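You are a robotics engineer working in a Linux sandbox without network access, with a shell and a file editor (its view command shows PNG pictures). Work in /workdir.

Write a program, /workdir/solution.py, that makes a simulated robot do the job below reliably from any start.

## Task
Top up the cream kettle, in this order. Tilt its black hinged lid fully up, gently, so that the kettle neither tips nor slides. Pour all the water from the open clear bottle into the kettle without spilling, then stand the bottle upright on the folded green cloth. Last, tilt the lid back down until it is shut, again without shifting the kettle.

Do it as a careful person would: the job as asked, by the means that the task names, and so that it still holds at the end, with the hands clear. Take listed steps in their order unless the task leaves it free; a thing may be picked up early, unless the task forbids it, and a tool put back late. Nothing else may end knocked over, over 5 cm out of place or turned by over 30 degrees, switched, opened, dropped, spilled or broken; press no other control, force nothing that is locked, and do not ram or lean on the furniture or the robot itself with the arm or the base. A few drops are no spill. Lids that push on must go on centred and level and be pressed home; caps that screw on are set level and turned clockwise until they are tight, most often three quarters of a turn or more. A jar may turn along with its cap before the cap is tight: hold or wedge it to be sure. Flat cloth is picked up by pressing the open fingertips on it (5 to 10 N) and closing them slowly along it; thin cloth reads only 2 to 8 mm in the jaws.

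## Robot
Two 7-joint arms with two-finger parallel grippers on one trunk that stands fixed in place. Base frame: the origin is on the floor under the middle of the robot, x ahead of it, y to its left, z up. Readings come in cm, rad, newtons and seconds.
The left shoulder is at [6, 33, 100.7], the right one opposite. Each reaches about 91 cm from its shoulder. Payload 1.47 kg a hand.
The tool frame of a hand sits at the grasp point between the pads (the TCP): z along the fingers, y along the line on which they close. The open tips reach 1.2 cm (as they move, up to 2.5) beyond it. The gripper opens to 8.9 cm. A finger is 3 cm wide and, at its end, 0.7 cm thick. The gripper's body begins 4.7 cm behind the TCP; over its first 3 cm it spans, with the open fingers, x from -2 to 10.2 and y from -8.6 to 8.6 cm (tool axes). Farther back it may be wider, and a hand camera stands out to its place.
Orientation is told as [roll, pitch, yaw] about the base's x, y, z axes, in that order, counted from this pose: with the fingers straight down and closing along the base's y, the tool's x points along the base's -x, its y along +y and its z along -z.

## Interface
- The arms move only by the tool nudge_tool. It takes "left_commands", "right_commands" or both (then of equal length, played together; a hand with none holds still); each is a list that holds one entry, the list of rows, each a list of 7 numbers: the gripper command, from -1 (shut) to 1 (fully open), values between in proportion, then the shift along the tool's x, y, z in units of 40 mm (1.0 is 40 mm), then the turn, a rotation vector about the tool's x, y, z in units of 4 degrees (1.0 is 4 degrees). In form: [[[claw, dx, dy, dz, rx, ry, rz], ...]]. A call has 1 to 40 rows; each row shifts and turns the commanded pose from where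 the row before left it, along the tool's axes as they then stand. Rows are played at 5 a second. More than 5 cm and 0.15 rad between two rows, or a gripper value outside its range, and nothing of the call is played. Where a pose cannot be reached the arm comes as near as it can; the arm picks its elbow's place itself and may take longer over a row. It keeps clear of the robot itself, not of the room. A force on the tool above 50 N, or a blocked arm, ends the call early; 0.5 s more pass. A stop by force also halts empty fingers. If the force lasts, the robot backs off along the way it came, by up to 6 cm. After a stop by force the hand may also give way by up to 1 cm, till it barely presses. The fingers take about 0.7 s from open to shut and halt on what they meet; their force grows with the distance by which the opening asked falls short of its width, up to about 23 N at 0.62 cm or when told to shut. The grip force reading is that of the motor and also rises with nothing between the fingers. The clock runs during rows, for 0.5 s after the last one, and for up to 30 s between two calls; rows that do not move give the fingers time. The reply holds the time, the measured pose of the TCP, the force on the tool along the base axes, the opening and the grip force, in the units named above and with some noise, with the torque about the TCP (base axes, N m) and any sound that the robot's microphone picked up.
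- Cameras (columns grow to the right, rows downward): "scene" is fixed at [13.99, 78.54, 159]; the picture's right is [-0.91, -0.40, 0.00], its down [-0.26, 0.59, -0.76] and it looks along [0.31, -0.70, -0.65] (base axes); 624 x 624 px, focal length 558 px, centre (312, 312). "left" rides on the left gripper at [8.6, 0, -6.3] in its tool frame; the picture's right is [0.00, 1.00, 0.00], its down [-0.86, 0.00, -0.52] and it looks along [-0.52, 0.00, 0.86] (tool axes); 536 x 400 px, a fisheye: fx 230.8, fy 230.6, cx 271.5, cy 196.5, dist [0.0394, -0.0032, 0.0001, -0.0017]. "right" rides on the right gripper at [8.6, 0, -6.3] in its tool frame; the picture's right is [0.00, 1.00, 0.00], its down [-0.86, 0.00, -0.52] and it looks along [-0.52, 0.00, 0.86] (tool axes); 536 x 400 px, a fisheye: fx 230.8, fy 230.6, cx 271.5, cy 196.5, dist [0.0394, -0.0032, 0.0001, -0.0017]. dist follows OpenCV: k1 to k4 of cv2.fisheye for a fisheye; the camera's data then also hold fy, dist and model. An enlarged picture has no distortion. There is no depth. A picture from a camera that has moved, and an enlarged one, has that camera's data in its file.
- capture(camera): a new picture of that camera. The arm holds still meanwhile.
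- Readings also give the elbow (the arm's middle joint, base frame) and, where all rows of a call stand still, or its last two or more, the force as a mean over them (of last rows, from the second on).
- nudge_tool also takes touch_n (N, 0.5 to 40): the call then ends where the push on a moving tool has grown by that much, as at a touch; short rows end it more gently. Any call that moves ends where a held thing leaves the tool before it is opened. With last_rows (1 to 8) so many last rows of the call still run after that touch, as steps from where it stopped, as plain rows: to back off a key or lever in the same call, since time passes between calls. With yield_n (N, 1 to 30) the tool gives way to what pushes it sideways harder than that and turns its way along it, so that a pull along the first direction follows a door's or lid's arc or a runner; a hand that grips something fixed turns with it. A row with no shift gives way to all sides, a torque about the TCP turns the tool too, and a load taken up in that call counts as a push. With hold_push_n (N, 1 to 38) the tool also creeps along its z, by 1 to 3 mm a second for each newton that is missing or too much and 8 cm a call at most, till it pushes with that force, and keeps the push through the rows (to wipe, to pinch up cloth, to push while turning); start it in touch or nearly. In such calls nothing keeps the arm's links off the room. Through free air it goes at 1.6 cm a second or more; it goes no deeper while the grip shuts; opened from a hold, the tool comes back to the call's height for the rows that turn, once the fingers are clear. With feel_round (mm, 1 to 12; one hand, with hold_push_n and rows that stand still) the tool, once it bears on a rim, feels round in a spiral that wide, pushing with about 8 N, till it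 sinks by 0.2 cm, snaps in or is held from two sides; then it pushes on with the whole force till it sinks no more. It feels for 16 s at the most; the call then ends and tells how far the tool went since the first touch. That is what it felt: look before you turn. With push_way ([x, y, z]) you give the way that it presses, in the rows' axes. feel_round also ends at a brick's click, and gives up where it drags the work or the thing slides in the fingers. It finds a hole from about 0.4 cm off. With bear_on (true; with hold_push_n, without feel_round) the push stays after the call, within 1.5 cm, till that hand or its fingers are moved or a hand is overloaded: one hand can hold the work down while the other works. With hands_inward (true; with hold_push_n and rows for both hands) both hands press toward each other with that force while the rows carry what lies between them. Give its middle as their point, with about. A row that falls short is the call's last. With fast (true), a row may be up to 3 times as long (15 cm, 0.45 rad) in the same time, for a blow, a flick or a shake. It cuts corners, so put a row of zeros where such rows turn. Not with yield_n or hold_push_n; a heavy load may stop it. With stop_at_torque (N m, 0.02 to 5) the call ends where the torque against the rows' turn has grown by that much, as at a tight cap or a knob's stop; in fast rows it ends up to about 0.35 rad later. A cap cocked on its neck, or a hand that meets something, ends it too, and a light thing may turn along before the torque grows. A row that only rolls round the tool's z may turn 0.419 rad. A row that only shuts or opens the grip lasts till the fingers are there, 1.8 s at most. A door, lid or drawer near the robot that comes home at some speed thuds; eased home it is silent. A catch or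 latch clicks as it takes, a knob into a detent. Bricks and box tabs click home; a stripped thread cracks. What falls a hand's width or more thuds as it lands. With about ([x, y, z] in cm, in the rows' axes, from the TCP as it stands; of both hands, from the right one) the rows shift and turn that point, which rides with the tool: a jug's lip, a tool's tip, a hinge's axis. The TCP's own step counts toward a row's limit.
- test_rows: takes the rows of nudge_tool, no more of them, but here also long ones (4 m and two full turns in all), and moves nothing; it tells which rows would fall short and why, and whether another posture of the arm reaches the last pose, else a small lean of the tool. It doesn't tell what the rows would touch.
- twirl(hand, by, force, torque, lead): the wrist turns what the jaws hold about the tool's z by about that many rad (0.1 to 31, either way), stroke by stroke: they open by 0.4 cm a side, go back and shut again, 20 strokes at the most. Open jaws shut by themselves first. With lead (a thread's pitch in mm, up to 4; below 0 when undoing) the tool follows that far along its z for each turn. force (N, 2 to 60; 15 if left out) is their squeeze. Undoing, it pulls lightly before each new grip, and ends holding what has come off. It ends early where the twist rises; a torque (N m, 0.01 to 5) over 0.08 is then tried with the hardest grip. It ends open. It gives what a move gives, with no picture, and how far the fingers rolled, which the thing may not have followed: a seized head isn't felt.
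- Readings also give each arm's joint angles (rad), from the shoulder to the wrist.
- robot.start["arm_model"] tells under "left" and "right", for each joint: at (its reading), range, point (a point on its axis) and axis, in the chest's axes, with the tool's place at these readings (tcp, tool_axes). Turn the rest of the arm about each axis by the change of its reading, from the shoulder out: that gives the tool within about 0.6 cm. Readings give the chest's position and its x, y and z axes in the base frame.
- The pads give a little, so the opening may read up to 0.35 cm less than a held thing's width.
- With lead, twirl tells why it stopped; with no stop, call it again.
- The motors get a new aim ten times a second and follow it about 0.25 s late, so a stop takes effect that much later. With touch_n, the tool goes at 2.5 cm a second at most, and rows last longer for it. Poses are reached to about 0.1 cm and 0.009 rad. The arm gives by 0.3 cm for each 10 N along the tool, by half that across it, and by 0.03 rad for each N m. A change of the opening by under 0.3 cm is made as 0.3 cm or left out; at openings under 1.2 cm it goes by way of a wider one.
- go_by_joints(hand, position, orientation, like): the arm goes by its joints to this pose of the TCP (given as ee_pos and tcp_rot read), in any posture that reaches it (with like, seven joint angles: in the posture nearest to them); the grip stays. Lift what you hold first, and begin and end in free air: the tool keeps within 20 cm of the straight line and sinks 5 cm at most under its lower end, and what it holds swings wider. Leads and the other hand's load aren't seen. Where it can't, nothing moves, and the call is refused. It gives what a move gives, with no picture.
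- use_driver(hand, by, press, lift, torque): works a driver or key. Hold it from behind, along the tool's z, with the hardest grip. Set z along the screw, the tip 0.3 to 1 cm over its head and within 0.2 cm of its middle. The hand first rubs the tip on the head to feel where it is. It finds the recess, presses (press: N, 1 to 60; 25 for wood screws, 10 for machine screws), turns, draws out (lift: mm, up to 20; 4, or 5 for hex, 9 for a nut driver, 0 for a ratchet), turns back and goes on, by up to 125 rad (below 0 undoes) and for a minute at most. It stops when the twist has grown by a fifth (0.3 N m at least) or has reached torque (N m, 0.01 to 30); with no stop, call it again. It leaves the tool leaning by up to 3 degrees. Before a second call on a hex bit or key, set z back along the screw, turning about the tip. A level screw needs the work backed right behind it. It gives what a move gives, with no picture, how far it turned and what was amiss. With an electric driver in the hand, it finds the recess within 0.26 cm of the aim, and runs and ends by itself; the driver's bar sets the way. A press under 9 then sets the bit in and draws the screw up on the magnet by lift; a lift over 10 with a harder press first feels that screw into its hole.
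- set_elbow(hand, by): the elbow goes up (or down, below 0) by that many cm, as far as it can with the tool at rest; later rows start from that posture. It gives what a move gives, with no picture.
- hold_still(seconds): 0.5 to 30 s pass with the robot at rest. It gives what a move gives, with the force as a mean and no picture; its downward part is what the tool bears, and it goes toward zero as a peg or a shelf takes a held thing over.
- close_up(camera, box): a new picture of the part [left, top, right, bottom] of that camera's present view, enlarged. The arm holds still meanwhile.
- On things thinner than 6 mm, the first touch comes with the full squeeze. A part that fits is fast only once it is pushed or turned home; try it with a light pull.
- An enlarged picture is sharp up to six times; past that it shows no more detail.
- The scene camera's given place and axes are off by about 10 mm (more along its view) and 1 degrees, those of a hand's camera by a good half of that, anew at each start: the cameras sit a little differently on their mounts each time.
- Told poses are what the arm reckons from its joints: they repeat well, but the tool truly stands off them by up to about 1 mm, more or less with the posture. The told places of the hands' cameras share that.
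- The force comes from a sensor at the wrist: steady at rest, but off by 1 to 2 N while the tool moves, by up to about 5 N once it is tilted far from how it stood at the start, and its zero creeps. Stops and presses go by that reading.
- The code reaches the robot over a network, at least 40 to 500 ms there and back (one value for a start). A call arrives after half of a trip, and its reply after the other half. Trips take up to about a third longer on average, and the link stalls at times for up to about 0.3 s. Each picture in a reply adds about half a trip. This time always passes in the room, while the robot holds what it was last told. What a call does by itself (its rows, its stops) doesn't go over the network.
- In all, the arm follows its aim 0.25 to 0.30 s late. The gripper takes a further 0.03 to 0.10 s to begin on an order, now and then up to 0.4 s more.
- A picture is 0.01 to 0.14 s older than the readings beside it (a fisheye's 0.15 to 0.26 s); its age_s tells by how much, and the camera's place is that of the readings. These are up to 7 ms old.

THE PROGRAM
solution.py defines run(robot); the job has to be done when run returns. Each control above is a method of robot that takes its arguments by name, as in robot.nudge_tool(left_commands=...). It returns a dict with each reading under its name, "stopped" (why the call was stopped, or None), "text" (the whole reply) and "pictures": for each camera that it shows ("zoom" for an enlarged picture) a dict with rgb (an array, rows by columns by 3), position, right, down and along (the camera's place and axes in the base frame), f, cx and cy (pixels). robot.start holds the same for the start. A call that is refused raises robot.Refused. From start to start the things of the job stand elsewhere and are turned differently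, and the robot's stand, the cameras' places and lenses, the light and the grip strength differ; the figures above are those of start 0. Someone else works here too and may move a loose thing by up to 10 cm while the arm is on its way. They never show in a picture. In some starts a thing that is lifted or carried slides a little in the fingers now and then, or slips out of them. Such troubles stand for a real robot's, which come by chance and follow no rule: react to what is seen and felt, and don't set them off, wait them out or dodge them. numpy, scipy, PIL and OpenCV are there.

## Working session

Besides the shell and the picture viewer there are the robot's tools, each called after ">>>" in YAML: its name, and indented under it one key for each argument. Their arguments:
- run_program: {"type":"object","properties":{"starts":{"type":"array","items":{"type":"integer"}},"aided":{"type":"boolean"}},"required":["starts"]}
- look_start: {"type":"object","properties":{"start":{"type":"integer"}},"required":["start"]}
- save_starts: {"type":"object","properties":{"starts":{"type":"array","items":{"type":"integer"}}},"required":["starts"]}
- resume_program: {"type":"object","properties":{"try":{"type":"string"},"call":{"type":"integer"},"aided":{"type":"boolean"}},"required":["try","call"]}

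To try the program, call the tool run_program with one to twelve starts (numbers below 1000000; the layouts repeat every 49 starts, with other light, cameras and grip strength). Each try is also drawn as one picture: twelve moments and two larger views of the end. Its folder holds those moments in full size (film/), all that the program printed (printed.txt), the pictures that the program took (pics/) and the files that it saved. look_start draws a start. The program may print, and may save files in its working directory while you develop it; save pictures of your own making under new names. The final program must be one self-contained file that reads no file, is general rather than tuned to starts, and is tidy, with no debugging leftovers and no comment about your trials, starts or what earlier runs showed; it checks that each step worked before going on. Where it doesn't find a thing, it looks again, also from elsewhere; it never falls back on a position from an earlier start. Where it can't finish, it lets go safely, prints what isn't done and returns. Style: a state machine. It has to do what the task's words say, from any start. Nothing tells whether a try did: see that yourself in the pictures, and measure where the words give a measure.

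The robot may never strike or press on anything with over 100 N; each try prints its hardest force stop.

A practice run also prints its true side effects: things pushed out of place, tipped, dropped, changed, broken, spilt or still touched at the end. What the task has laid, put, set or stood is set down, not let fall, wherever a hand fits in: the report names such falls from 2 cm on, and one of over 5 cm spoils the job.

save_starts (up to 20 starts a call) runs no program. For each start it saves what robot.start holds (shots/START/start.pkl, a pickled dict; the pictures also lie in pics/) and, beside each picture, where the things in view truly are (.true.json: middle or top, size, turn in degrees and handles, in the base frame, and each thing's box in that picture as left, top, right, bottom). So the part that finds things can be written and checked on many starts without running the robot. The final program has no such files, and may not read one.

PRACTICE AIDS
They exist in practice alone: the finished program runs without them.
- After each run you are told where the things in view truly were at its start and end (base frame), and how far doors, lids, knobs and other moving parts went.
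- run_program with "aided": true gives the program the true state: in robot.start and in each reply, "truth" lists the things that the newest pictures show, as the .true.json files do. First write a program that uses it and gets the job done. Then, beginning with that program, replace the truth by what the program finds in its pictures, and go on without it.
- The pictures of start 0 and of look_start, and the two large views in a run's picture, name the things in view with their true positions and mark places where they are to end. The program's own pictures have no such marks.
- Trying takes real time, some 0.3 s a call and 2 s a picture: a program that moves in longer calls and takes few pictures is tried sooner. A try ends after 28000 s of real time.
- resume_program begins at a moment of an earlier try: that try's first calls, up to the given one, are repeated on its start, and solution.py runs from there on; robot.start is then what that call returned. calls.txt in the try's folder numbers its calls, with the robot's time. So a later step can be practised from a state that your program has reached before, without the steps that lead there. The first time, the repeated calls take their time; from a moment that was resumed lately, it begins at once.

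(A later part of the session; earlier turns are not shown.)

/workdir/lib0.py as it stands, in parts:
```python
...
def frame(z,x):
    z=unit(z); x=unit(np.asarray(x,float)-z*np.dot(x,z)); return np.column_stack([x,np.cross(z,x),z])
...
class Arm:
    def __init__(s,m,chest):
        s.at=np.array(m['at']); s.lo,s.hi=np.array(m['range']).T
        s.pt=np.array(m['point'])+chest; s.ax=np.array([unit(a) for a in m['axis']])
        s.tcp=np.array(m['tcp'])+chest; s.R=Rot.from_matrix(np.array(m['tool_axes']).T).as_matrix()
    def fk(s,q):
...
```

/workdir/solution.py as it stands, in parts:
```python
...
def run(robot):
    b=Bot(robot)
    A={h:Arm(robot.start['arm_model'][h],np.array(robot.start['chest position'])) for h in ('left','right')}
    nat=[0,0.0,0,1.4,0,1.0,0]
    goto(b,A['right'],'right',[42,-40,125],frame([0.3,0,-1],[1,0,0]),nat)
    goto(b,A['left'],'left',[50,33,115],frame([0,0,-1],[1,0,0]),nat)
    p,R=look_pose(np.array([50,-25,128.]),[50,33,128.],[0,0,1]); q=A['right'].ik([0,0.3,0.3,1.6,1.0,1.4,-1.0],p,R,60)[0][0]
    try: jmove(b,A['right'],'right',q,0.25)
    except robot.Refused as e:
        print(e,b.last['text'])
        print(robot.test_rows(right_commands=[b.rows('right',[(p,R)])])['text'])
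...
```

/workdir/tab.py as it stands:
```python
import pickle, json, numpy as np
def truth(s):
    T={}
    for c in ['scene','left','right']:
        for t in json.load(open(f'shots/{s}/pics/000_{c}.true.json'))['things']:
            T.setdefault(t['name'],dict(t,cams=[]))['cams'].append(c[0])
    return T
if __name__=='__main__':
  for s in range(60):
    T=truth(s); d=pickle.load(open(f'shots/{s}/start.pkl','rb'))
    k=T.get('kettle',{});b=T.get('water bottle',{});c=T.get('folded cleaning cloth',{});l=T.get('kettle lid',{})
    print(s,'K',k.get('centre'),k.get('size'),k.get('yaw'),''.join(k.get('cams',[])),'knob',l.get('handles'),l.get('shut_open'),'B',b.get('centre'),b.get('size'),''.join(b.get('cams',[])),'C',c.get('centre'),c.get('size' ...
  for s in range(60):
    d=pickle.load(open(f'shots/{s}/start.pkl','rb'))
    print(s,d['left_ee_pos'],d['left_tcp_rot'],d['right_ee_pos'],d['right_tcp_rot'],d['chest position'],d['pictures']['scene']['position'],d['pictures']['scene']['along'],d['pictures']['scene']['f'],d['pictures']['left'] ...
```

View /workdir/view/a.png

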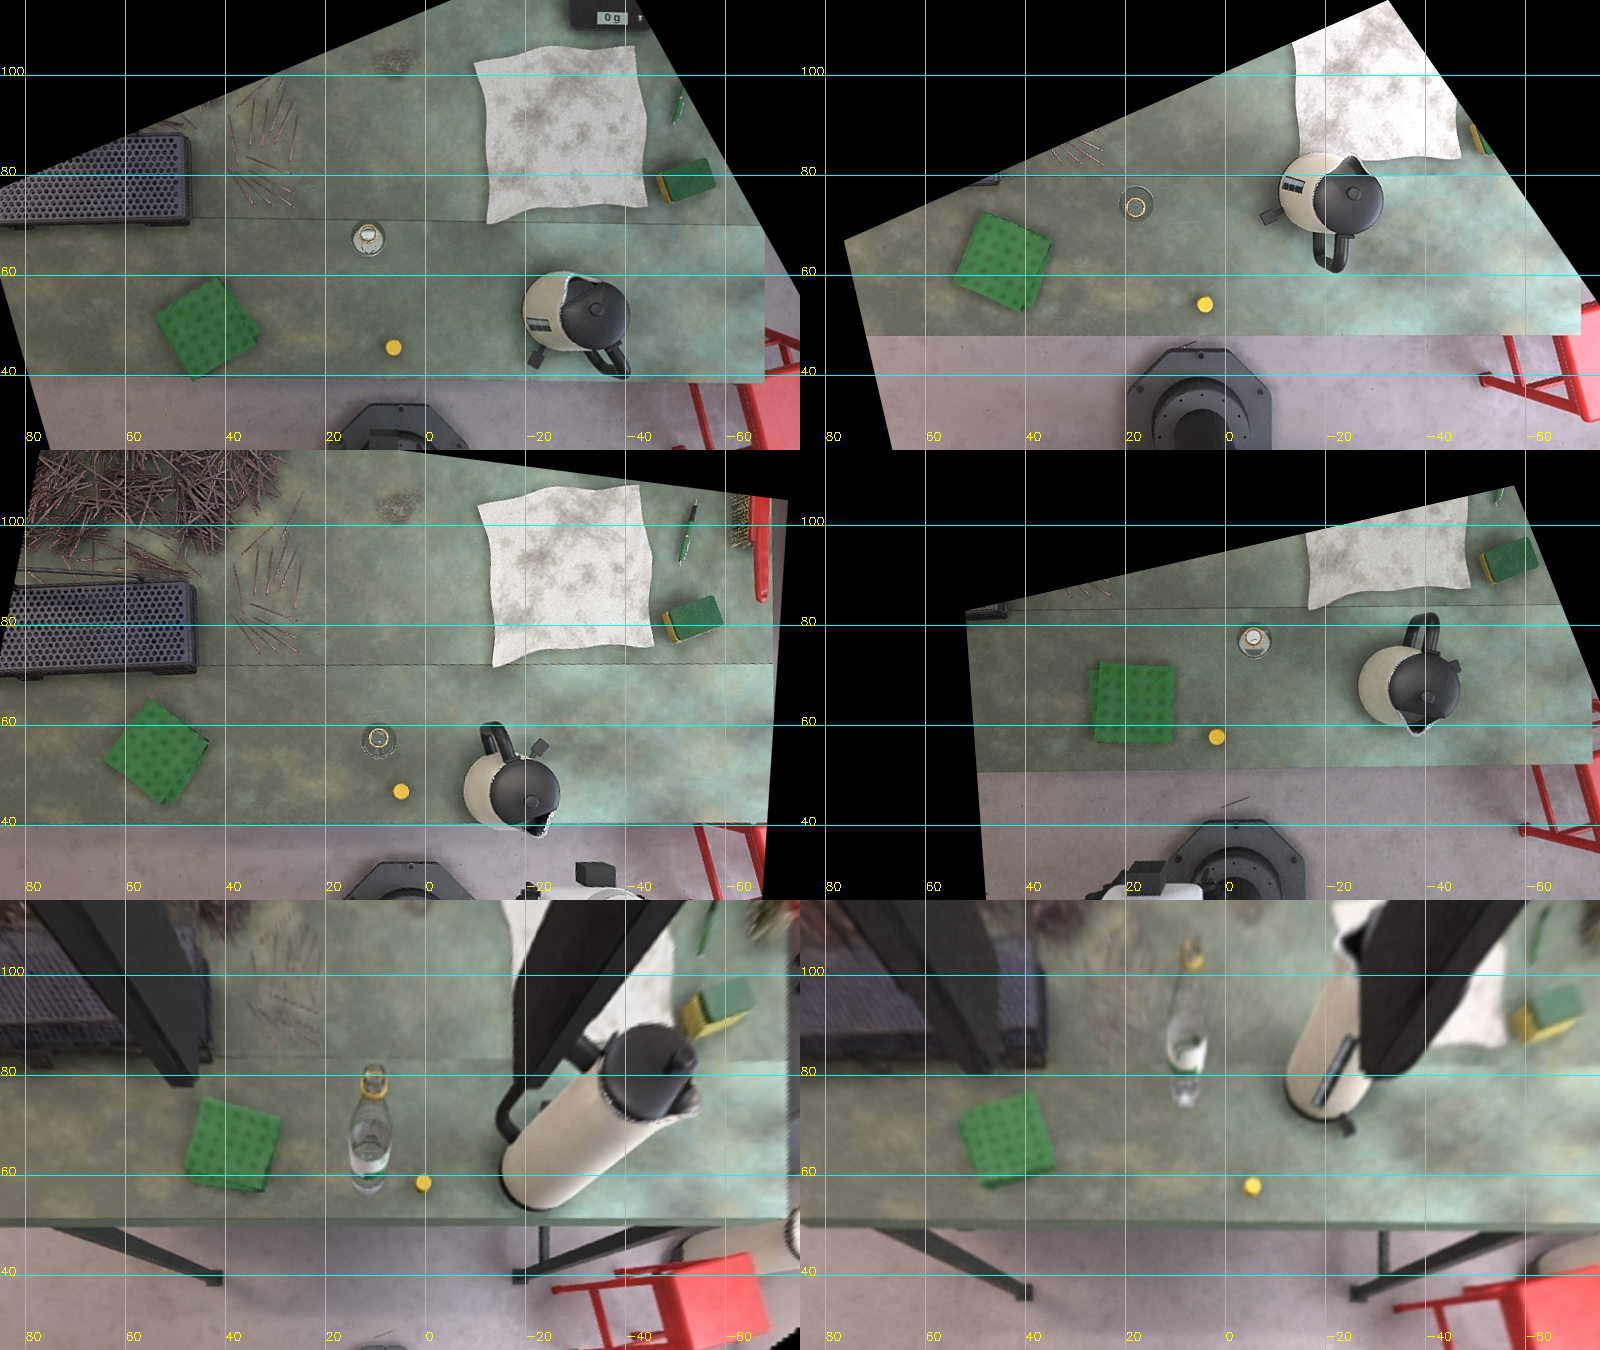

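```bash
mkdir -p /workdir/parts; cd /workdir; cat > parts/a_geometry.py <<'E'
from dataclasses import dataclass, field, replace

import cv2
import numpy as np
from scipy import ndimage
from scipy.optimize import least_squares
from scipy.spatial.transform import Rotation

# ------------------------------------------------------------------------------------------------
# Sizes (cm, rad, N)
# ------------------------------------------------------------------------------------------------

HANDS = ("left", "right")
BENCH = 76.0
UP = np.array([0.0, 0.0, 1.0])
TOOL_DOWN = np.diag([-1.0, 1.0, -1.0])
JAW_SPAN = 8.9

# The kettle's frame sits on its axis at the height of the hinge; x points to the handle, y along the hinge.
HINGE_HEIGHT = 19.85
HINGE = np.array([6.35, 0.0, 0.0])
KNOB = np.array([-1.2, 0.0, 2.4])
KNOB_RADIUS = 1.25
LID_RADIUS = 6.0
LID_CHORD = -4.25
LID_OPEN = np.radians(82.0)

BOTTLE_HEIGHT = 21.3
BOTTLE_RADIUS = 3.2
MOUTH_RADIUS = 1.1
RING_HEIGHT = 19.4
RING_RADIUS = 1.55
BOTTLE_BALLS = np.array([(2.5, 3.7), (6.0, 3.5), (9.5, 3.5), (12.5, 3.4), (15.5, 2.7), (18.0, 1.9), (20.2, 1.8)])
CLOTH_THICKNESS = 2.0
CLOTH_SIDE = 16.4

# Balls round the right arm when it points straight up: link, place from the shoulder, radius.
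ARM_BALLS = np.array([
    (0, 0, 0, -14, 6.5), (0, 0, 0, 0, 6), (1, 0, 8, 0, 6), (1, 0, 8, 9, 6), (1, 0, 0, 14, 6), (2, 0, 0, 22, 6),
    (2, 5.3, 0, 29.3, 6), (3, 5.3, -9, 29.3, 5.5), (3, -1, -9, 37, 5.5), (3, -2.5, 0, 39, 5.5), (3, -2.5, 0, 46, 5),
    (4, -2.5, -4, 53, 5), (4, -2.5, -7, 58, 4), (4, -2.5, -6, 63.5, 4.5), (5, -2.5, 2, 63.5, 4.8),
    (5, -10.1, 0, 63.5, 4.8), (5, -10.1, 0, 69, 4.5)])
UPPER_ARM, WRIST = slice(0, 10), slice(12, 17)
FINGER_BALLS = 8


# ------------------------------------------------------------------------------------------------
# Geometry; every function takes stacks of its arguments as well
# ------------------------------------------------------------------------------------------------

def norm(v):
    return np.sqrt(np.sum(np.square(v), axis=-1))


def unit(v):
    return v / np.maximum(norm(v), 1e-12)[..., None]


def wrap(angle):
    return (angle + np.pi) % (2 * np.pi) - np.pi


def heading(angle):
    return np.stack([np.cos(angle), np.sin(angle), np.zeros_like(angle)], -1)


def bearing(v):
    return np.arctan2(v[..., 1], v[..., 0])


def cross_matrix(v):
    return np.cross(np.eye(3), np.asarray(v, float)[..., None, :])


def turn(axis, angle):
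    k, angle = cross_matrix(axis), np.asarray(angle, float)[..., None, None]
    return np.eye(3) + np.sin(angle) * k + (1 - np.cos(angle)) * (k @ k)


def turn_by(vector):
    return turn(unit(vector), norm(vector))


def turn_vector(rot):
    v = np.stack([rot[..., 2, 1] - rot[..., 1, 2], rot[..., 0, 2] - rot[..., 2, 0], rot[..., 1, 0] - rot[..., 0, 1]], -1)
    return unit(v) * np.arctan2(norm(v), np.trace(rot, axis1=-2, axis2=-1) - 1)[..., None]


def pose(rot=np.eye(3), place=(0.0, 0.0, 0.0)):
    place = np.asarray(place, float)
    out = np.zeros(np.broadcast_shapes(rot.shape[:-2], place.shape[:-1]) + (4, 4))
    out[..., :3, :3], out[..., :3, 3], out[..., 3, 3] = rot, place, 1.0
    return out


def rot_of(p):
    return p[..., :3, :3]


def place_of(p):
    return p[..., :3, 3]


def transposed(rot):
    return np.swapaxes(rot, -1, -2)


def rotated(rot, v):
    return (rot @ np.asarray(v, float)[..., None])[..., 0]


def carried(p, point):
    return rotated(rot_of(p), point) + place_of(p)


def inverse(p):
    back = transposed(rot_of(p))
    return pose(back, -rotated(back, place_of(p)))


def shifted(p, by):
    return pose(rot_of(p), place_of(p) + by)


def between(a, b, steps):
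    """The poses that lead straight from a to b in so many steps, b included."""
    swing = turn_vector(rot_of(b) @ transposed(rot_of(a)))
    return [pose(turn_by(swing * t) @ rot_of(a), place_of(a) + (place_of(b) - place_of(a)) * t)
            for t in np.arange(1, steps + 1) / steps]


def hand_balls(opening):
    """Balls round the gripper in the tool frame; the first FINGER_BALLS of them are the fingers."""
    half = opening / 2
    tip = np.interp(opening, [2.4, 6.4, 8.9], [2.45, 1.95, 1.2])
    knee, back = np.interp(opening, [2.4, 8.9], [5.1, 7.4]), np.interp(opening, [2.4, 8.9], [-4.9, -7.2])
    pairs = [(0.7, half + 0.5, tip - 0.8, 1.05), (-0.7, half + 0.5, tip - 0.8, 1.05), (0, half + 0.6, tip - 2.8, 1.6),
             (0, half + 1.0, tip - 5.0, 1.6), (0, knee, back, 1.6), (0, 2.6, -7.6, 3.1), (0, 1.2, -12, 4.0)]
    single = [(0, 0, -16, 4.4), (-4.3, 0, -11, 2.6), (6, 0, -11, 1.4), (9.5, 0, -8.5, 2.0)]
    return np.array([(x, side * y, z, r) for x, y, z, r in pairs for side in (1, -1)] + single)


class Arm:
    """Kinematics of one arm, from the robot's own description of it."""

    def __init__(self, hand, start):
        model, chest = start["arm_model"][hand], np.array(start["chest position"])
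        self.hand = hand
        self.side = 1.0 if hand == "left" else -1.0
        self.at = np.array(model["at"])
        self.low, self.high = np.array(model["range"]).T
        self.points = np.array(model["point"]) + chest
        self.axes = unit(np.array(model["axis"]))
        self.tool = pose(Rotation.from_matrix(np.array(model["tool_axes"]).T).as_matrix(), model["tcp"] + chest)
        self.shoulder = self.points[0]
        k = cross_matrix(self.axes)
        self.sines = pose(k, -rotated(k, self.points)) - pose(np.zeros((3, 3)))
        self.cosines = self.sines @ self.sines
        self.ball_links = ARM_BALLS[:, 0].astype(int)
        upright = self.links(np.zeros(7))[self.ball_links]
        self.ball_places = carried(inverse(upright), self.shoulder + ARM_BALLS[:, 1:4] * [1, -self.side, 1])

    def links(self, q):
        angle = (q - self.at)[..., None, None]
        out = np.eye(4) + np.sin(angle) * self.sines + (1 - np.cos(angle)) * self.cosines
        for i in range(1, 7):
            out[..., i, :, :] = out[..., i - 1, :, :] @ out[..., i, :, :]
        return out

    def tool_pose(self, q):
        return self.links(q)[..., 6, :, :] @ self.tool

    def solve(self, q, goal, rounds):
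        """Least joint motion from q toward the goal, as the robot does it; gives the joints and the miss in cm."""
        lever = 30.0
        for left in range(rounds, -1, -1):
            links = self.links(q)
            tool = links[..., 6, :, :] @ self.tool
            error = np.concatenate([(place_of(goal) - place_of(tool)) / lever,
                                    turn_vector(rot_of(goal) @ transposed(rot_of(tool)))], -1)
            miss = norm(error)
            if left == 0 or np.all(miss < 2e-4):
                return q, miss * lever
            axes = rotated(rot_of(links), self.axes)
            jac = np.concatenate([np.cross(axes, place_of(tool)[..., None, :] - carried(links, self.points)) / lever,
                                  axes], -1)
            error *= np.minimum(1, 0.6 / np.maximum(miss, 1e-9))[..., None]
            damping = (2e-4 + 0.03 * np.minimum(miss, 0.6) ** 2)[..., None, None] * np.eye(6)
            step = (jac @ np.linalg.solve(transposed(jac) @ jac + damping, error[..., None]))[..., 0]
            q = np.clip(q + step, self.low, self.high)

    def seeds(self, goals, rng):
        """Varied postures, elbow up and facing the goals, from which to solve for them."""
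        q = rng.normal([0, 0.3, 0, 1.5, 0, 1.0, 0], [0.3, 0.3, 0.5, 0.3, 1.2, 0.7, 1.5], (len(goals), 7))
        q[:, 0] -= self.side * bearing(place_of(goals) - self.shoulder)
        return np.clip(q, self.low + 0.2, self.high - 0.2)

    def balls(self, q, opening):
        """Middles and radii of the balls round the arm and round the hand, and the tool's pose."""
        links, hand = self.links(q), hand_balls(opening)
        tool = links[..., 6, :, :] @ self.tool
        return ((carried(links[..., self.ball_links, :, :], self.ball_places), ARM_BALLS[:, 4]),
                (carried(tool[..., None, :, :], hand[:, :3]), hand[:, 3]), tool)


def lid_swing(angle):
    """The lid's pose in the kettle's frame."""
    rot = turn([0.0, 1.0, 0.0], angle)
    return pose(rot, HINGE - rotated(rot, HINGE))


def outside(*overhangs):
    """Distance from a block, given how far the point is beyond each pair of its faces."""
    over = np.stack(overhangs, -1)
    return norm(np.maximum(over, 0)) + np.minimum(over.max(-1), 0)


def ball_gap(a, b):
    return (norm(a[0][..., :, None, :] - b[0][..., None, :, :]) - a[1][:, None] - b[1]).min((-1, -2))


@dataclass
class Scene:
    """What is known of the bench: the kettle's pose, the lid's angle, the bottle's foot, the cloth's top."""
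    kettle: np.ndarray = None
    lid: float = 0.0
    bottle: np.ndarray = None
    cloth: np.ndarray = None
    small_things: list = field(default_factory=list)
    idle_arm: tuple = None

    def body_gap(self, points):
        p = carried(inverse(self.kettle), points)
        x, y, z = p[..., 0], p[..., 1], p[..., 2]
        body = outside(np.hypot(x, y) - np.clip(6.1 - 0.095 * z, 6.1, 7.8), z + 0.25)
        spout = outside(np.hypot(x + 6.0, y) - 1.9, np.abs(z + 1.6) - 1.4)
        handle = outside(np.abs(x - 10.0) - 4.2, np.abs(y) - 1.3, z + 0.4)
        switch = norm(p - [5.5, -9.5, -17.5]) - 3.0
        return np.minimum.reduce([body, spout, handle, switch])

    def lid_gap(self, points, angle):
        p = carried(inverse(self.kettle @ lid_swing(angle)), points)
        plate = outside(np.maximum(np.hypot(p[..., 0], p[..., 1]) - LID_RADIUS, LID_CHORD - p[..., 0]),
                        np.abs(p[..., 2] - 0.35) - 0.65)
        return np.minimum(plate, norm(p - KNOB) - 1.5)

    def bottle_gap(self, points):
        p = points - self.bottle
        radius = np.interp(p[..., 2], [13.5, 18.5], [BOTTLE_RADIUS, 1.7])
        return outside(norm(p[..., :2]) - radius, p[..., 2] - BOTTLE_HEIGHT)

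    def gap(self, balls, lid=None):
        """Each ball's distance from the kettle, its lid and the standing bottle."""
        points, radii = balls
        gaps = [np.full(points.shape[:-1], 99.0)]
        if self.kettle is not None:
            gaps += [self.body_gap(points), self.lid_gap(points, self.lid if lid is None else lid)]
        if self.bottle is not None:
            gaps.append(self.bottle_gap(points))
        return np.minimum.reduce(gaps) - radii


def slack(arm, q, scene, opening, lid=None, held=None, at_knob=False, room=0.0):
    """How comfortable postures are: below 0 they may not be used, 1 is all that can be wished for.

    held is the bottle's pose in the tool frame; room is extra clearance asked of the hand."""
    limb, hand, tool = arm.balls(q, opening)
    hand_gap = scene.gap(hand, lid)
    if at_knob:
        hand_gap = hand_gap[..., FINGER_BALLS:]
    upper, wrist = [(limb[0][..., part, :], limb[1][part]) for part in (UPPER_ARM, WRIST)]
    mast = (np.array([(0.0, 0.0, z) for z in range(80, 170, 10)]), np.full(9, 7.0))
    outer = (np.concatenate([limb[0][..., 6:, :], hand[0][..., 8:, :]], -2), np.concatenate([limb[1][6:], hand[1][8:]]))
    slacks = [
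        (np.minimum(q - arm.low, arm.high - q).min(-1) - 0.08) / 0.3,
        (q[..., 3] - 0.6) / 0.35, (2.85 - q[..., 3]) / 0.3, (2.65 - q[..., 5]) / 0.3,
        (hand_gap.min(-1) - 0.8 - room) / 2.0,
        (scene.gap(limb, lid).min(-1) - 2.0) / 4.0,
        ((hand[0][..., 2] - hand[1]).min(-1) - BENCH - 2.5) / 2.0,
        ((limb[0][..., 2:, 2] - limb[1][2:]).min(-1) - BENCH - 3.0) / 3.0,
        (ball_gap(hand, upper) - 4.0) / 5.0, (ball_gap(wrist, upper) - 1.0) / 3.0, (ball_gap(outer, mast) - 3.0) / 5.0]
    if scene.idle_arm is not None:
        slacks.append((ball_gap(outer, scene.idle_arm) - 5.0) / 6.0)
    if held is not None:
        axis = np.outer(BOTTLE_BALLS[:, 0], UP)
        bottle = (carried((tool @ held)[..., None, :, :], axis), BOTTLE_BALLS[:, 1])
        slacks += [(scene.gap(bottle, lid).min(-1) - 0.8) / 1.0, (ball_gap(bottle, limb) - 2.0) / 4.0]
    return np.minimum(np.minimum.reduce(slacks), 1.0)


class Options:
    """Many ways to do one thing, followed side by side; the ones that get into trouble are dropped."""

    def __init__(self, arm, **values):
        self.arm, self.values = arm, values

    def __getitem__(self, name):
        return self.values[name]

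    def __setitem__(self, name, value):
        self.values[name] = value

    def __len__(self):
        return len(self["score"])

    def keep(self, which):
        self.values = {name: value[which] for name, value in self.values.items()}

    def rate(self, score):
        self["score"] = np.minimum(self["score"], score)
        self.keep(self["score"] >= 0)

    def begin(self, goals, rng):
        self["q"], miss = self.arm.solve(self.arm.seeds(goals, rng), goals, 16)
        self["score"] = np.where(miss < 0.1, 1.0, -1.0)
        self.rate(1.0)

    def merit(self):
        return self["score"] + self["liking"]

    def thin(self, count):
        self.keep(np.argsort(-self.merit())[:count])

    def branch(self, count):
        self.keep(np.repeat(np.arange(len(self)), count))

    def follow(self, goals, scene, opening, **situation):
        """Goes through the goals, each a stack with one pose for each option."""
        if not len(self):
            return
        q, score = self["q"], self["score"]
        for goal in goals:
            before = self.arm.tool_pose(q)
            stride = norm(place_of(goal) - place_of(before)) / 25 + norm(turn_vector(rot_of(goal) @ transposed(rot_of(before))))
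            after, miss = self.arm.solve(q, goal, 4)
            haste = np.abs(after - q).max(-1) / (stride + 0.03)
            score = np.minimum.reduce([score, slack(self.arm, after, scene, opening, **situation),
                                       np.where(miss < 0.1, (5.0 - haste) / 2.5, -1.0)])
            q = after
        self["q"] = q
        self.rate(score)
E
cat > parts/b_plans.py <<'E'


# ------------------------------------------------------------------------------------------------
# Planning the lid's swing
# ------------------------------------------------------------------------------------------------

KNOB_JAWS = 5.0
KNOB_APPROACH = 7.0


def knob_grip(spin, lean):
    """The tool's pose in the lid's frame when the pads pinch the knob and stay clear of the lid.

    spin turns the line of the pads away from the hinge's direction; lean tilts the fingers about that line."""
    rot = turn(UP, spin) @ TOOL_DOWN @ turn([0.0, 1.0, 0.0], lean)
    inside = np.interp(np.abs(lean), np.radians([0, 30, 60, 90]), [1.0, 0.75, 0.75, 0.95])
    off_middle = np.interp(np.abs(lean), np.radians([0, 30, 60, 90]), [0.0, 0.75, 0.75, 0.55]) * np.sign(lean)
    knob_in_tool = np.stack([-off_middle, np.zeros_like(lean), 2.45 - inside], -1)
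    return pose(rot, KNOB - rotated(rot, knob_in_tool))


def knob_pose(kettle, angle, spin, lean, slip, back=0.0):
    """The tool's pose at a lid angle; over the whole swing the knob turns by slip between the pads."""
    grip = knob_grip(spin, lean + slip * angle / LID_OPEN)
    return kettle @ lid_swing(angle) @ grip @ pose(place=[0.0, 0.0, -back])


def plan_lid(arm, scene, rng, slip_limit, count=2500):
    """Ways to take the shut lid's knob, carry it to the lid's stop and leave it."""
    spin = rng.uniform(-np.pi, np.pi, count) if not slip_limit else np.pi * rng.integers(0, 2, count)
    lean = np.radians(rng.uniform(-60, 85, count))
    slip = rng.uniform(0.3, 1, count) * slip_limit * np.cos(spin)
    ways = Options(arm, spin=spin, lean=lean, slip=slip, score=np.ones(count))
    ways.keep(np.abs(lean + slip) < np.radians(85))
    ways["liking"] = -0.25 * np.abs(ways["slip"]) - 0.1 * np.abs(ways["lean"] - 0.4) - 0.1 * np.abs(np.sin(ways["spin"]))

    def at(angle, back=0.0):
        return knob_pose(scene.kettle, angle, ways["spin"], ways["lean"], ways["slip"], back)

    ways.begin(at(0.0, KNOB_APPROACH), rng)
    ways["shut"] = ways["q"]
    ways.follow([at(0.0, KNOB_APPROACH)], scene, KNOB_JAWS, lid=0.0)
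    ways.follow([at(0.0, KNOB_APPROACH / 2), at(0.0)], scene, KNOB_JAWS, lid=0.0, at_knob=True)
    for angle in np.linspace(0, LID_OPEN, 9)[1:]:
        ways.follow([at(angle)], scene, 2 * KNOB_RADIUS, lid=angle, at_knob=True)
    ways.follow([at(LID_OPEN, KNOB_APPROACH / 2), at(LID_OPEN, KNOB_APPROACH)], scene, KNOB_JAWS, lid=LID_OPEN, at_knob=True)
    if len(ways):
        ways["open"] = ways["q"]
        ways.thin(12)
    return ways
E
cat > build.sh <<'E'
#!/bin/bash
cd /workdir; cat parts/[a-z]_*.py > sol.py
E
chmod +x build.sh; ./build.sh
cat > dev.py <<'E'
import pickle, json, numpy as np
import sol
from sol import *
from tab import truth
def true_scene(T):
    k=T['kettle']; l=T['kettle lid']; yaw=np.arctan2(l['axis'][1],l['axis'][0])-np.pi/2
    R=turn(UP,yaw); K=pose(R,np.array(l['pivot'])-R@HINGE)
    b=T['water bottle']; c=T['folded cleaning cloth']
    return Scene(kettle=K,bottle=np.array(b['centre'][:2]+[BENCH]),cloth=np.array(c['centre'][:2]+[BENCH+2.1]))
def load(s):
    return pickle.load(open(f'/workdir/shots/{s}/start.pkl','rb')), truth(s)
E
cat > t.py <<'E'
from dev import *
import time
for s in range(49):
    d,T=load(s); sc=true_scene(T); rng=np.random.default_rng(0); t=time.time(); out=''
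    for h,sl in (('right',0),('right',0.8),('right',1.43),('left',0),('left',1.43)):
        w=plan_lid(Arm(h,d),sc,rng,sl)
        out+=f" | {h[0]} {sl} "+(f"{w['score'][0]:.2f} sp {np.degrees(w['spin'][0]):4.0f} ln {np.degrees(w['lean'][0]):3.0f} sl {np.degrees(w['slip'][0]):3.0f}" if len(w) else '-')
    print(s,place_of(sc.kettle)[:2].round(0),T['kettle']['yaw'],out,round(time.time()-t,1))
E
python3 t.py
```

```text
0 [ 69. -17.] 116.0  | r 0 1.00 sp  149 ln  24 sl  -0 | r 0.8 - | r 1.43 - | l 0 0.25 sp -101 ln -59 sl  -0 | l 1.43 - 1.5
1 [ 68. -26.] -133.0  | r 0 1.00 sp    7 ln  18 sl   0 | r 0.8 1.00 sp    0 ln   5 sl  14 | r 1.43 0.43 sp    0 ln   2 sl  25 | l 0 0.83 sp  -92 ln  61 sl  -0 | l 1.43 - 1.8
2 [ 71. -33.] 163.0  | r 0 1.00 sp  136 ln -18 sl  -0 | r 0.8 0.50 sp    0 ln   5 sl  14 | r 1.43 0.15 sp    0 ln   5 sl  26 | l 0 - | l 1.43 - 1.3
3 [ 58. -34.] 69.0  | r 0 1.00 sp  162 ln  47 sl  -0 | r 0.8 0.70 sp  180 ln  83 sl -16 | r 1.43 - | l 0 0.95 sp  -98 ln -58 sl  -0 | l 1.43 - 2.8
4 [ 60. -23.] 56.0  | r 0 1.00 sp  116 ln  54 sl  -0 | r 0.8 - | r 1.43 - | l 0 1.00 sp  114 ln  37 sl  -0 | l 1.43 - 2.1
5 [ 63. -28.] -92.0  | r 0 1.00 sp  179 ln  24 sl  -0 | r 0.8 1.00 sp  180 ln  25 sl -14 | r 1.43 1.00 sp  180 ln  28 sl -25 | l 0 - | l 1.43 - 2.7
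6 [ 69. -44.] 29.0  | r 0 0.84 sp   96 ln  72 sl  -0 | r 0.8 - | r 1.43 - | l 0 - | l 1.43 - 1.4
7 [ 57. -26.] -172.0  | r 0 1.00 sp   74 ln -54 sl   0 | r 0.8 - | r 1.43 - | l 0 1.00 sp  -99 ln  51 sl  -0 | l 1.43 - 1.7
8 [ 69. -36.] -110.0  | r 0 1.00 sp    7 ln  18 sl   0 | r 0.8 0.93 sp    0 ln   5 sl  16 | r 1.43 0.57 sp    0 ln  -1 sl  26 | l 0 - | l 1.43 - 1.5
9 [ 68. -26.] 89.0  | r 0 1.00 sp  144 ln  34 sl  -0 | r 0.8 - | r 1.43 - | l 0 0.39 sp -107 ln -56 sl  -0 | l 1.43 - 1.9
10 [67. -8.] -72.0  | r 0 1.00 sp  -39 ln  24 sl   0 | r 0.8 - | r 1.43 - | l 0 - | l 1.43 - 1.3
11 [68. -1.] -73.0  | r 0 1.00 sp  -39 ln  24 sl   0 | r 0.8 - | r 1.43 - | l 0 0.69 sp -110 ln  77 sl  -0 | l 1.43 - 1.2
12 [ 72. -33.] 150.0  | r 0 1.00 sp    5 ln  19 sl   0 | r 0.8 0.80 sp    0 ln   8 sl  14 | r 1.43 0.15 sp    0 ln   5 sl  26 | l 0 - | l 1.43 - 1.2
13 [ 56. -28.] -148.0  | r 0 1.00 sp  -63 ln -22 sl   0 | r 0.8 0.31 sp    0 ln   2 sl  26 | r 1.43 0.22 sp    0 ln  -1 sl  25 | l 0 1.00 sp -118 ln  45 sl  -0 | l 1.43 - 1.9
14 [ 80. -20.] 168.0  | r 0 1.00 sp  -98 ln -60 sl  -0 | r 0.8 - | r 1.43 - | l 0 - | l 1.43 - 0.9
15 [68. -8.] -171.0  | r 0 0.95 sp  139 ln -21 sl  -0 | r 0.8 0.22 sp    0 ln   8 sl  14 | r 1.43 - | l 0 1.00 sp  -91 ln  39 sl  -0 | l 1.43 - 1.4
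16 [ 65. -36.] 176.0  | r 0 1.00 sp  -89 ln -47 sl   0 | r 0.8 - | r 1.43 - | l 0 - | l 1.43 - 1.5
17 [ 60. -34.] -68.0  | r 0 1.00 sp -156 ln  53 sl  -0 | r 0.8 - | r 1.43 - | l 0 - | l 1.43 - 2.4
18 [ 75. -22.] -54.0  | r 0 1.00 sp -121 ln  61 sl  -0 | r 0.8 - | r 1.43 - | l 0 - | l 1.43 - 1.3
19 [ 61. -38.] -97.0  | r 0 1.00 sp  179 ln  24 sl  -0 | r 0.8 1.00 sp  180 ln  25 sl -14 | r 1.43 1.00 sp  180 ln  28 sl -25 | l 0 - | l 1.43 - 2.8
20 [ 61. -26.] -81.0  | r 0 1.00 sp -169 ln  25 sl  -0 | r 0.8 0.84 sp  180 ln  74 sl -17 | r 1.43 0.54 sp  180 ln  77 sl -31 | l 0 - | l 1.43 - 2.8
21 [ 75. -18.] 176.0  | r 0 1.00 sp  -98 ln -60 sl  -0 | r 0.8 0.16 sp    0 ln  14 sl  16 | r 1.43 - | l 0 - | l 1.43 - 1.2
22 [77. -5.] 163.0  | r 0 0.84 sp   29 ln  25 sl   0 | r 0.8 - | r 1.43 - | l 0 - | l 1.43 - 1.0
23 [ 76. -20.] -137.0  | r 0 1.00 sp  -11 ln  18 sl   0 | r 0.8 0.06 sp    0 ln  16 sl  17 | r 1.43 - | l 0 1.00 sp  -85 ln  62 sl   0 | l 1.43 - 1.3
24 [ 71. -22.] 177.0  | r 0 1.00 sp  -92 ln -59 sl  -0 | r 0.8 0.23 sp    0 ln   5 sl  14 | r 1.43 - | l 0 - | l 1.43 - 1.3
25 [ 56. -27.] -20.0  | r 0 1.00 sp -100 ln  65 sl  -0 | r 0.8 - | r 1.43 - | l 0 - | l 1.43 - 2.4
26 [75. -7.] -109.0  | r 0 1.00 sp  -39 ln  24 sl   0 | r 0.8 - | r 1.43 - | l 0 1.00 sp  -92 ln  61 sl  -0 | l 1.43 - 1.0
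27 [ 64. -36.] 40.0  | r 0 1.00 sp  119 ln  62 sl  -0 | r 0.8 - | r 1.43 - | l 0 0.50 sp   91 ln  78 sl  -0 | l 1.43 - 2.5
28 [ 55. -25.] -54.0  | r 0 1.00 sp -169 ln  56 sl  -0 | r 0.8 0.70 sp  180 ln  83 sl -16 | r 1.43 - | l 0 - | l 1.43 - 2.8
29 [ 65. -29.] 131.0  | r 0 1.00 sp    5 ln  19 sl   0 | r 0.8 1.00 sp    0 ln   5 sl  14 | r 1.43 0.94 sp    0 ln  -4 sl  25 | l 0 - | l 1.43 - 1.7
30 [ 66. -20.] 173.0  | r 0 0.91 sp  135 ln -22 sl  -0 | r 0.8 0.30 sp    0 ln   1 sl  16 | r 1.43 0.23 sp    0 ln   2 sl  25 | l 0 0.82 sp  -80 ln  54 sl   0 | l 1.43 - 1.6
31 [ 64. -28.] -172.0  | r 0 1.00 sp   88 ln -51 sl   0 | r 0.8 - | r 1.43 - | l 0 0.91 sp  -80 ln  60 sl   0 | l 1.43 - 1.6
32 [ 60. -19.] 37.0  | r 0 0.65 sp  114 ln  78 sl  -0 | r 0.8 - | r 1.43 - | l 0 1.00 sp  128 ln  52 sl  -0 | l 1.43 - 2.2
33 [ 79. -19.] -99.0  | r 0 1.00 sp  -39 ln  24 sl   0 | r 0.8 - | r 1.43 - | l 0 - | l 1.43 - 0.9
34 [ 66. -30.] 124.0  | r 0 1.00 sp    5 ln  19 sl   0 | r 0.8 1.00 sp    0 ln   5 sl  14 | r 1.43 0.94 sp    0 ln  -4 sl  25 | l 0 - | l 1.43 - 1.7
35 [ 69. -31.] -139.0  | r 0 1.00 sp    7 ln  18 sl   0 | r 0.8 1.00 sp    0 ln   5 sl  14 | r 1.43 0.43 sp    0 ln   2 sl  25 | l 0 0.47 sp  -74 ln  66 sl   0 | l 1.43 - 1.4
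36 [ 73. -26.] 136.0  | r 0 1.00 sp    5 ln  15 sl   0 | r 0.8 0.37 sp    0 ln  14 sl  14 | r 1.43 - | l 0 - | l 1.43 - 1.1
37 [ 68. -24.] -100.0  | r 0 1.00 sp    7 ln  18 sl   0 | r 0.8 0.86 sp    0 ln   8 sl  14 | r 1.43 0.43 sp    0 ln   2 sl  25 | l 0 - | l 1.43 - 1.4
38 [ 61. -22.] -26.0  | r 0 1.00 sp -118 ln  70 sl  -0 | r 0.8 - | r 1.43 - | l 0 - | l 1.43 - 2.2
39 [ 57. -34.] -49.0  | r 0 1.00 sp  -88 ln  59 sl   0 | r 0.8 - | r 1.43 - | l 0 - | l 1.43 - 2.7
40 [ 67. -36.] -12.0  | r 0 - | r 0.8 - | r 1.43 - | l 0 - | l 1.43 - 1.4
41 [ 59. -31.] 34.0  | r 0 1.00 sp  108 ln  67 sl  -0 | r 0.8 - | r 1.43 - | l 0 1.00 sp   94 ln  58 sl  -0 | l 1.43 - 2.1
42 [ 67. -16.] -63.0  | r 0 1.00 sp -140 ln  40 sl  -0 | r 0.8 - | r 1.43 - | l 0 - | l 1.43 - 2.3
43 [ 48. -15.] 20.0  | r 0 0.73 sp -122 ln  78 sl  -0 | r 0.8 - | r 1.43 - | l 0 1.00 sp  138 ln  54 sl  -0 | l 1.43 - 2.4
44 [ 65. -22.] -86.0  | r 0 1.00 sp -175 ln  21 sl  -0 | r 0.8 1.00 sp    0 ln   1 sl  16 | r 1.43 1.00 sp    0 ln  -9 sl  28 | l 0 - | l 1.43 - 2.2
45 [ 60. -28.] -109.0  | r 0 1.00 sp  179 ln  24 sl  -0 | r 0.8 1.00 sp  180 ln  25 sl -14 | r 1.43 1.00 sp    0 ln -11 sl  25 | l 0 0.35 sp -107 ln  84 sl  -0 | l 1.43 - 2.2
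46 [ 72. -19.] -60.0  | r 0 1.00 sp -137 ln  54 sl  -0 | r 0.8 - | r 1.43 - | l 0 - | l 1.43 - 1.4
47 [ 77. -25.] 163.0  | r 0 1.00 sp   18 ln  18 sl   0 | r 0.8 0.16 sp    0 ln  15 sl  16 | r 1.43 - | l 0 - | l 1.43 - 1.1
48 [ 67. -25.] -91.0  | r 0 1.00 sp -169 ln  25 sl  -0 | r 0.8 1.00 sp    0 ln  -1 sl  15 | r 1.43 0.90 sp    0 ln  -9 sl  27 | l 0 - | l 1.43 - 2.0
```

```bash
cd /workdir; python3 - <<'E'
s=open('parts/b_plans.py').read()
s=s.replace("""    spin = rng.uniform(-np.pi, np.pi, count) if not slip_limit else np.pi * rng.integers(0, 2, count)
    lean = np.radians(rng.uniform(-60, 85, count))
    slip = rng.uniform(0.3, 1, count) * slip_limit * np.cos(spin)
""","""    spin = rng.uniform(-np.pi, np.pi, count)
    lean = np.radians(rng.uniform(-70, 88, count))
    slip = rng.uniform(-1, 1, count) * slip_limit
""").replace("< np.radians(85))","< np.radians(88))")
open('parts/b_plans.py','w').write(s)
E
./build.sh; cat > t.py <<'E'
from dev import *
import time
for s in (40,6,32,43,22,25,38):
  for dx in (0,5,10):
    d,T=load(s); sc=true_scene(T); sc.kettle=shifted(sc.kettle,[dx,0,0]); rng=np.random.default_rng(0); t=time.time(); out=''
    for h,sl in (('right',0),('right',0.8),('right',1.43),('left',0),('left',1.43)):
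        w=plan_lid(Arm(h,d),sc,rng,sl,10000)
        out+=f" | {h[0]} {sl} "+(f"{w['score'][0]:.2f} sp {np.degrees(w['spin'][0]):4.0f} ln {np.degrees(w['lean'][0]):3.0f} sl {np.degrees(w['slip'][0]):3.0f}" if len(w) else '-')
    print(s,place_of(sc.kettle)[:2].round(0),T['kettle']['yaw'],out,round(time.time()-t,1))
E
python3 t.py
```

```text
40 [ 67. -36.] -12.0  | r 0 - | r 0.8 - | r 1.43 - | l 0 - | l 1.43 - 6.7
40 [ 72. -36.] -12.0  | r 0 - | r 0.8 - | r 1.43 - | l 0 - | l 1.43 - 5.1
40 [ 77. -36.] -12.0  | r 0 - | r 0.8 - | r 1.43 - | l 0 - | l 1.43 - 4.2
6 [ 69. -44.] 29.0  | r 0 0.88 sp  118 ln  74 sl  -0 | r 0.8 0.86 sp  109 ln  64 sl  10 | r 1.43 0.83 sp  119 ln  64 sl  10 | l 0 - | l 1.43 - 5.7
6 [ 74. -44.] 29.0  | r 0 0.60 sp  118 ln  80 sl  -0 | r 0.8 0.59 sp  106 ln  62 sl  16 | r 1.43 0.49 sp  138 ln  76 sl  10 | l 0 - | l 1.43 - 4.4
6 [ 79. -44.] 29.0  | r 0 0.19 sp  107 ln  87 sl  -0 | r 0.8 0.21 sp  112 ln  78 sl  10 | r 1.43 0.12 sp   96 ln  81 sl   5 | l 0 - | l 1.43 - 3.8
32 [ 60. -19.] 37.0  | r 0 0.80 sp  133 ln  77 sl   0 | r 0.8 0.75 sp  173 ln  49 sl  37 | r 1.43 0.78 sp  159 ln  42 sl  40 | l 0 1.00 sp  115 ln  45 sl  -0 | l 1.43 1.00 sp  132 ln  51 sl   4 8.6
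32 [ 65. -19.] 37.0  | r 0 0.59 sp  125 ln  81 sl  -0 | r 0.8 0.59 sp  142 ln  70 sl  14 | r 1.43 0.54 sp  139 ln  62 sl  21 | l 0 1.00 sp  128 ln  66 sl   0 | l 1.43 1.00 sp  119 ln  61 sl   0 7.1
32 [ 70. -19.] 37.0  | r 0 0.33 sp  113 ln  85 sl  -0 | r 0.8 0.36 sp  123 ln  86 sl  -1 | r 1.43 0.31 sp  120 ln  55 sl  32 | l 0 0.78 sp  118 ln  71 sl   0 | l 1.43 0.90 sp  -63 ln -62 sl -10 5.6
43 [ 48. -15.] 20.0  | r 0 0.86 sp -125 ln  75 sl  -0 | r 0.8 0.93 sp  166 ln  31 sl  44 | r 1.43 1.00 sp -172 ln  21 sl  56 | l 0 1.00 sp  137 ln  53 sl  -0 | l 1.43 1.00 sp  144 ln  62 sl  -3 11.1
43 [ 53. -15.] 20.0  | r 0 0.63 sp -140 ln  83 sl  -0 | r 0.8 0.71 sp -145 ln  62 sl  20 | r 1.43 0.88 sp -173 ln  12 sl  71 | l 0 1.00 sp  130 ln  57 sl   0 | l 1.43 1.00 sp  137 ln  61 sl   5 9.7
43 [ 58. -15.] 20.0  | r 0 0.33 sp  154 ln  86 sl   0 | r 0.8 0.40 sp  155 ln  69 sl  18 | r 1.43 0.60 sp  165 ln  58 sl  29 | l 0 1.00 sp  141 ln  74 sl   0 | l 1.43 1.00 sp  135 ln  64 sl   6 8.3
22 [77. -5.] 163.0  | r 0 0.96 sp   27 ln  26 sl   0 | r 0.8 0.99 sp   23 ln  27 sl  -7 | r 1.43 1.00 sp   19 ln  28 sl  -9 | l 0 0.05 sp  -34 ln  35 sl   0 | l 1.43 1.00 sp   -7 ln  41 sl -34 4.5
22 [82. -5.] 163.0  | r 0 1.00 sp   84 ln  60 sl   0 | r 0.8 1.00 sp   15 ln  44 sl -26 | r 1.43 1.00 sp   18 ln  42 sl -29 | l 0 - | l 1.43 0.97 sp  -29 ln  54 sl -32 3.6
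22 [87. -5.] 163.0  | r 0 0.52 sp   73 ln  67 sl   0 | r 0.8 1.00 sp   18 ln  60 sl -44 | r 1.43 1.00 sp   18 ln  59 sl -41 | l 0 - | l 1.43 0.38 sp  -18 ln  69 sl -60 2.9
25 [ 56. -27.] -20.0  | r 0 1.00 sp -102 ln  63 sl  -0 | r 0.8 1.00 sp  -95 ln  65 sl   0 | r 1.43 1.00 sp  -97 ln  67 sl   2 | l 0 - | l 1.43 - 8.9
25 [ 61. -27.] -20.0  | r 0 0.97 sp -116 ln  72 sl  -0 | r 0.8 0.97 sp -101 ln  55 sl  15 | r 1.43 0.95 sp -105 ln  59 sl  13 | l 0 - | l 1.43 - 7.6
25 [ 66. -27.] -20.0  | r 0 0.72 sp -123 ln  78 sl   0 | r 0.8 0.67 sp -113 ln  47 sl  30 | r 1.43 0.54 sp -108 ln  72 sl   5 | l 0 - | l 1.43 - 6.8
38 [ 61. -22.] -26.0  | r 0 1.00 sp -117 ln  66 sl   0 | r 0.8 1.00 sp  -95 ln  65 sl   0 | r 1.43 1.00 sp  -97 ln  67 sl   2 | l 0 - | l 1.43 - 7.8
38 [ 66. -22.] -26.0  | r 0 0.98 sp -108 ln  69 sl  -0 | r 0.8 1.00 sp -108 ln  65 sl   5 | r 1.43 0.93 sp  -97 ln  67 sl   2 | l 0 - | l 1.43 - 6.3
38 [ 71. -22.] -26.0  | r 0 0.71 sp -115 ln  77 sl  -0 | r 0.8 0.67 sp -113 ln  47 sl  30 | r 1.43 0.70 sp -108 ln  72 sl   5 | l 0 - | l 1.43 - 5.2
```

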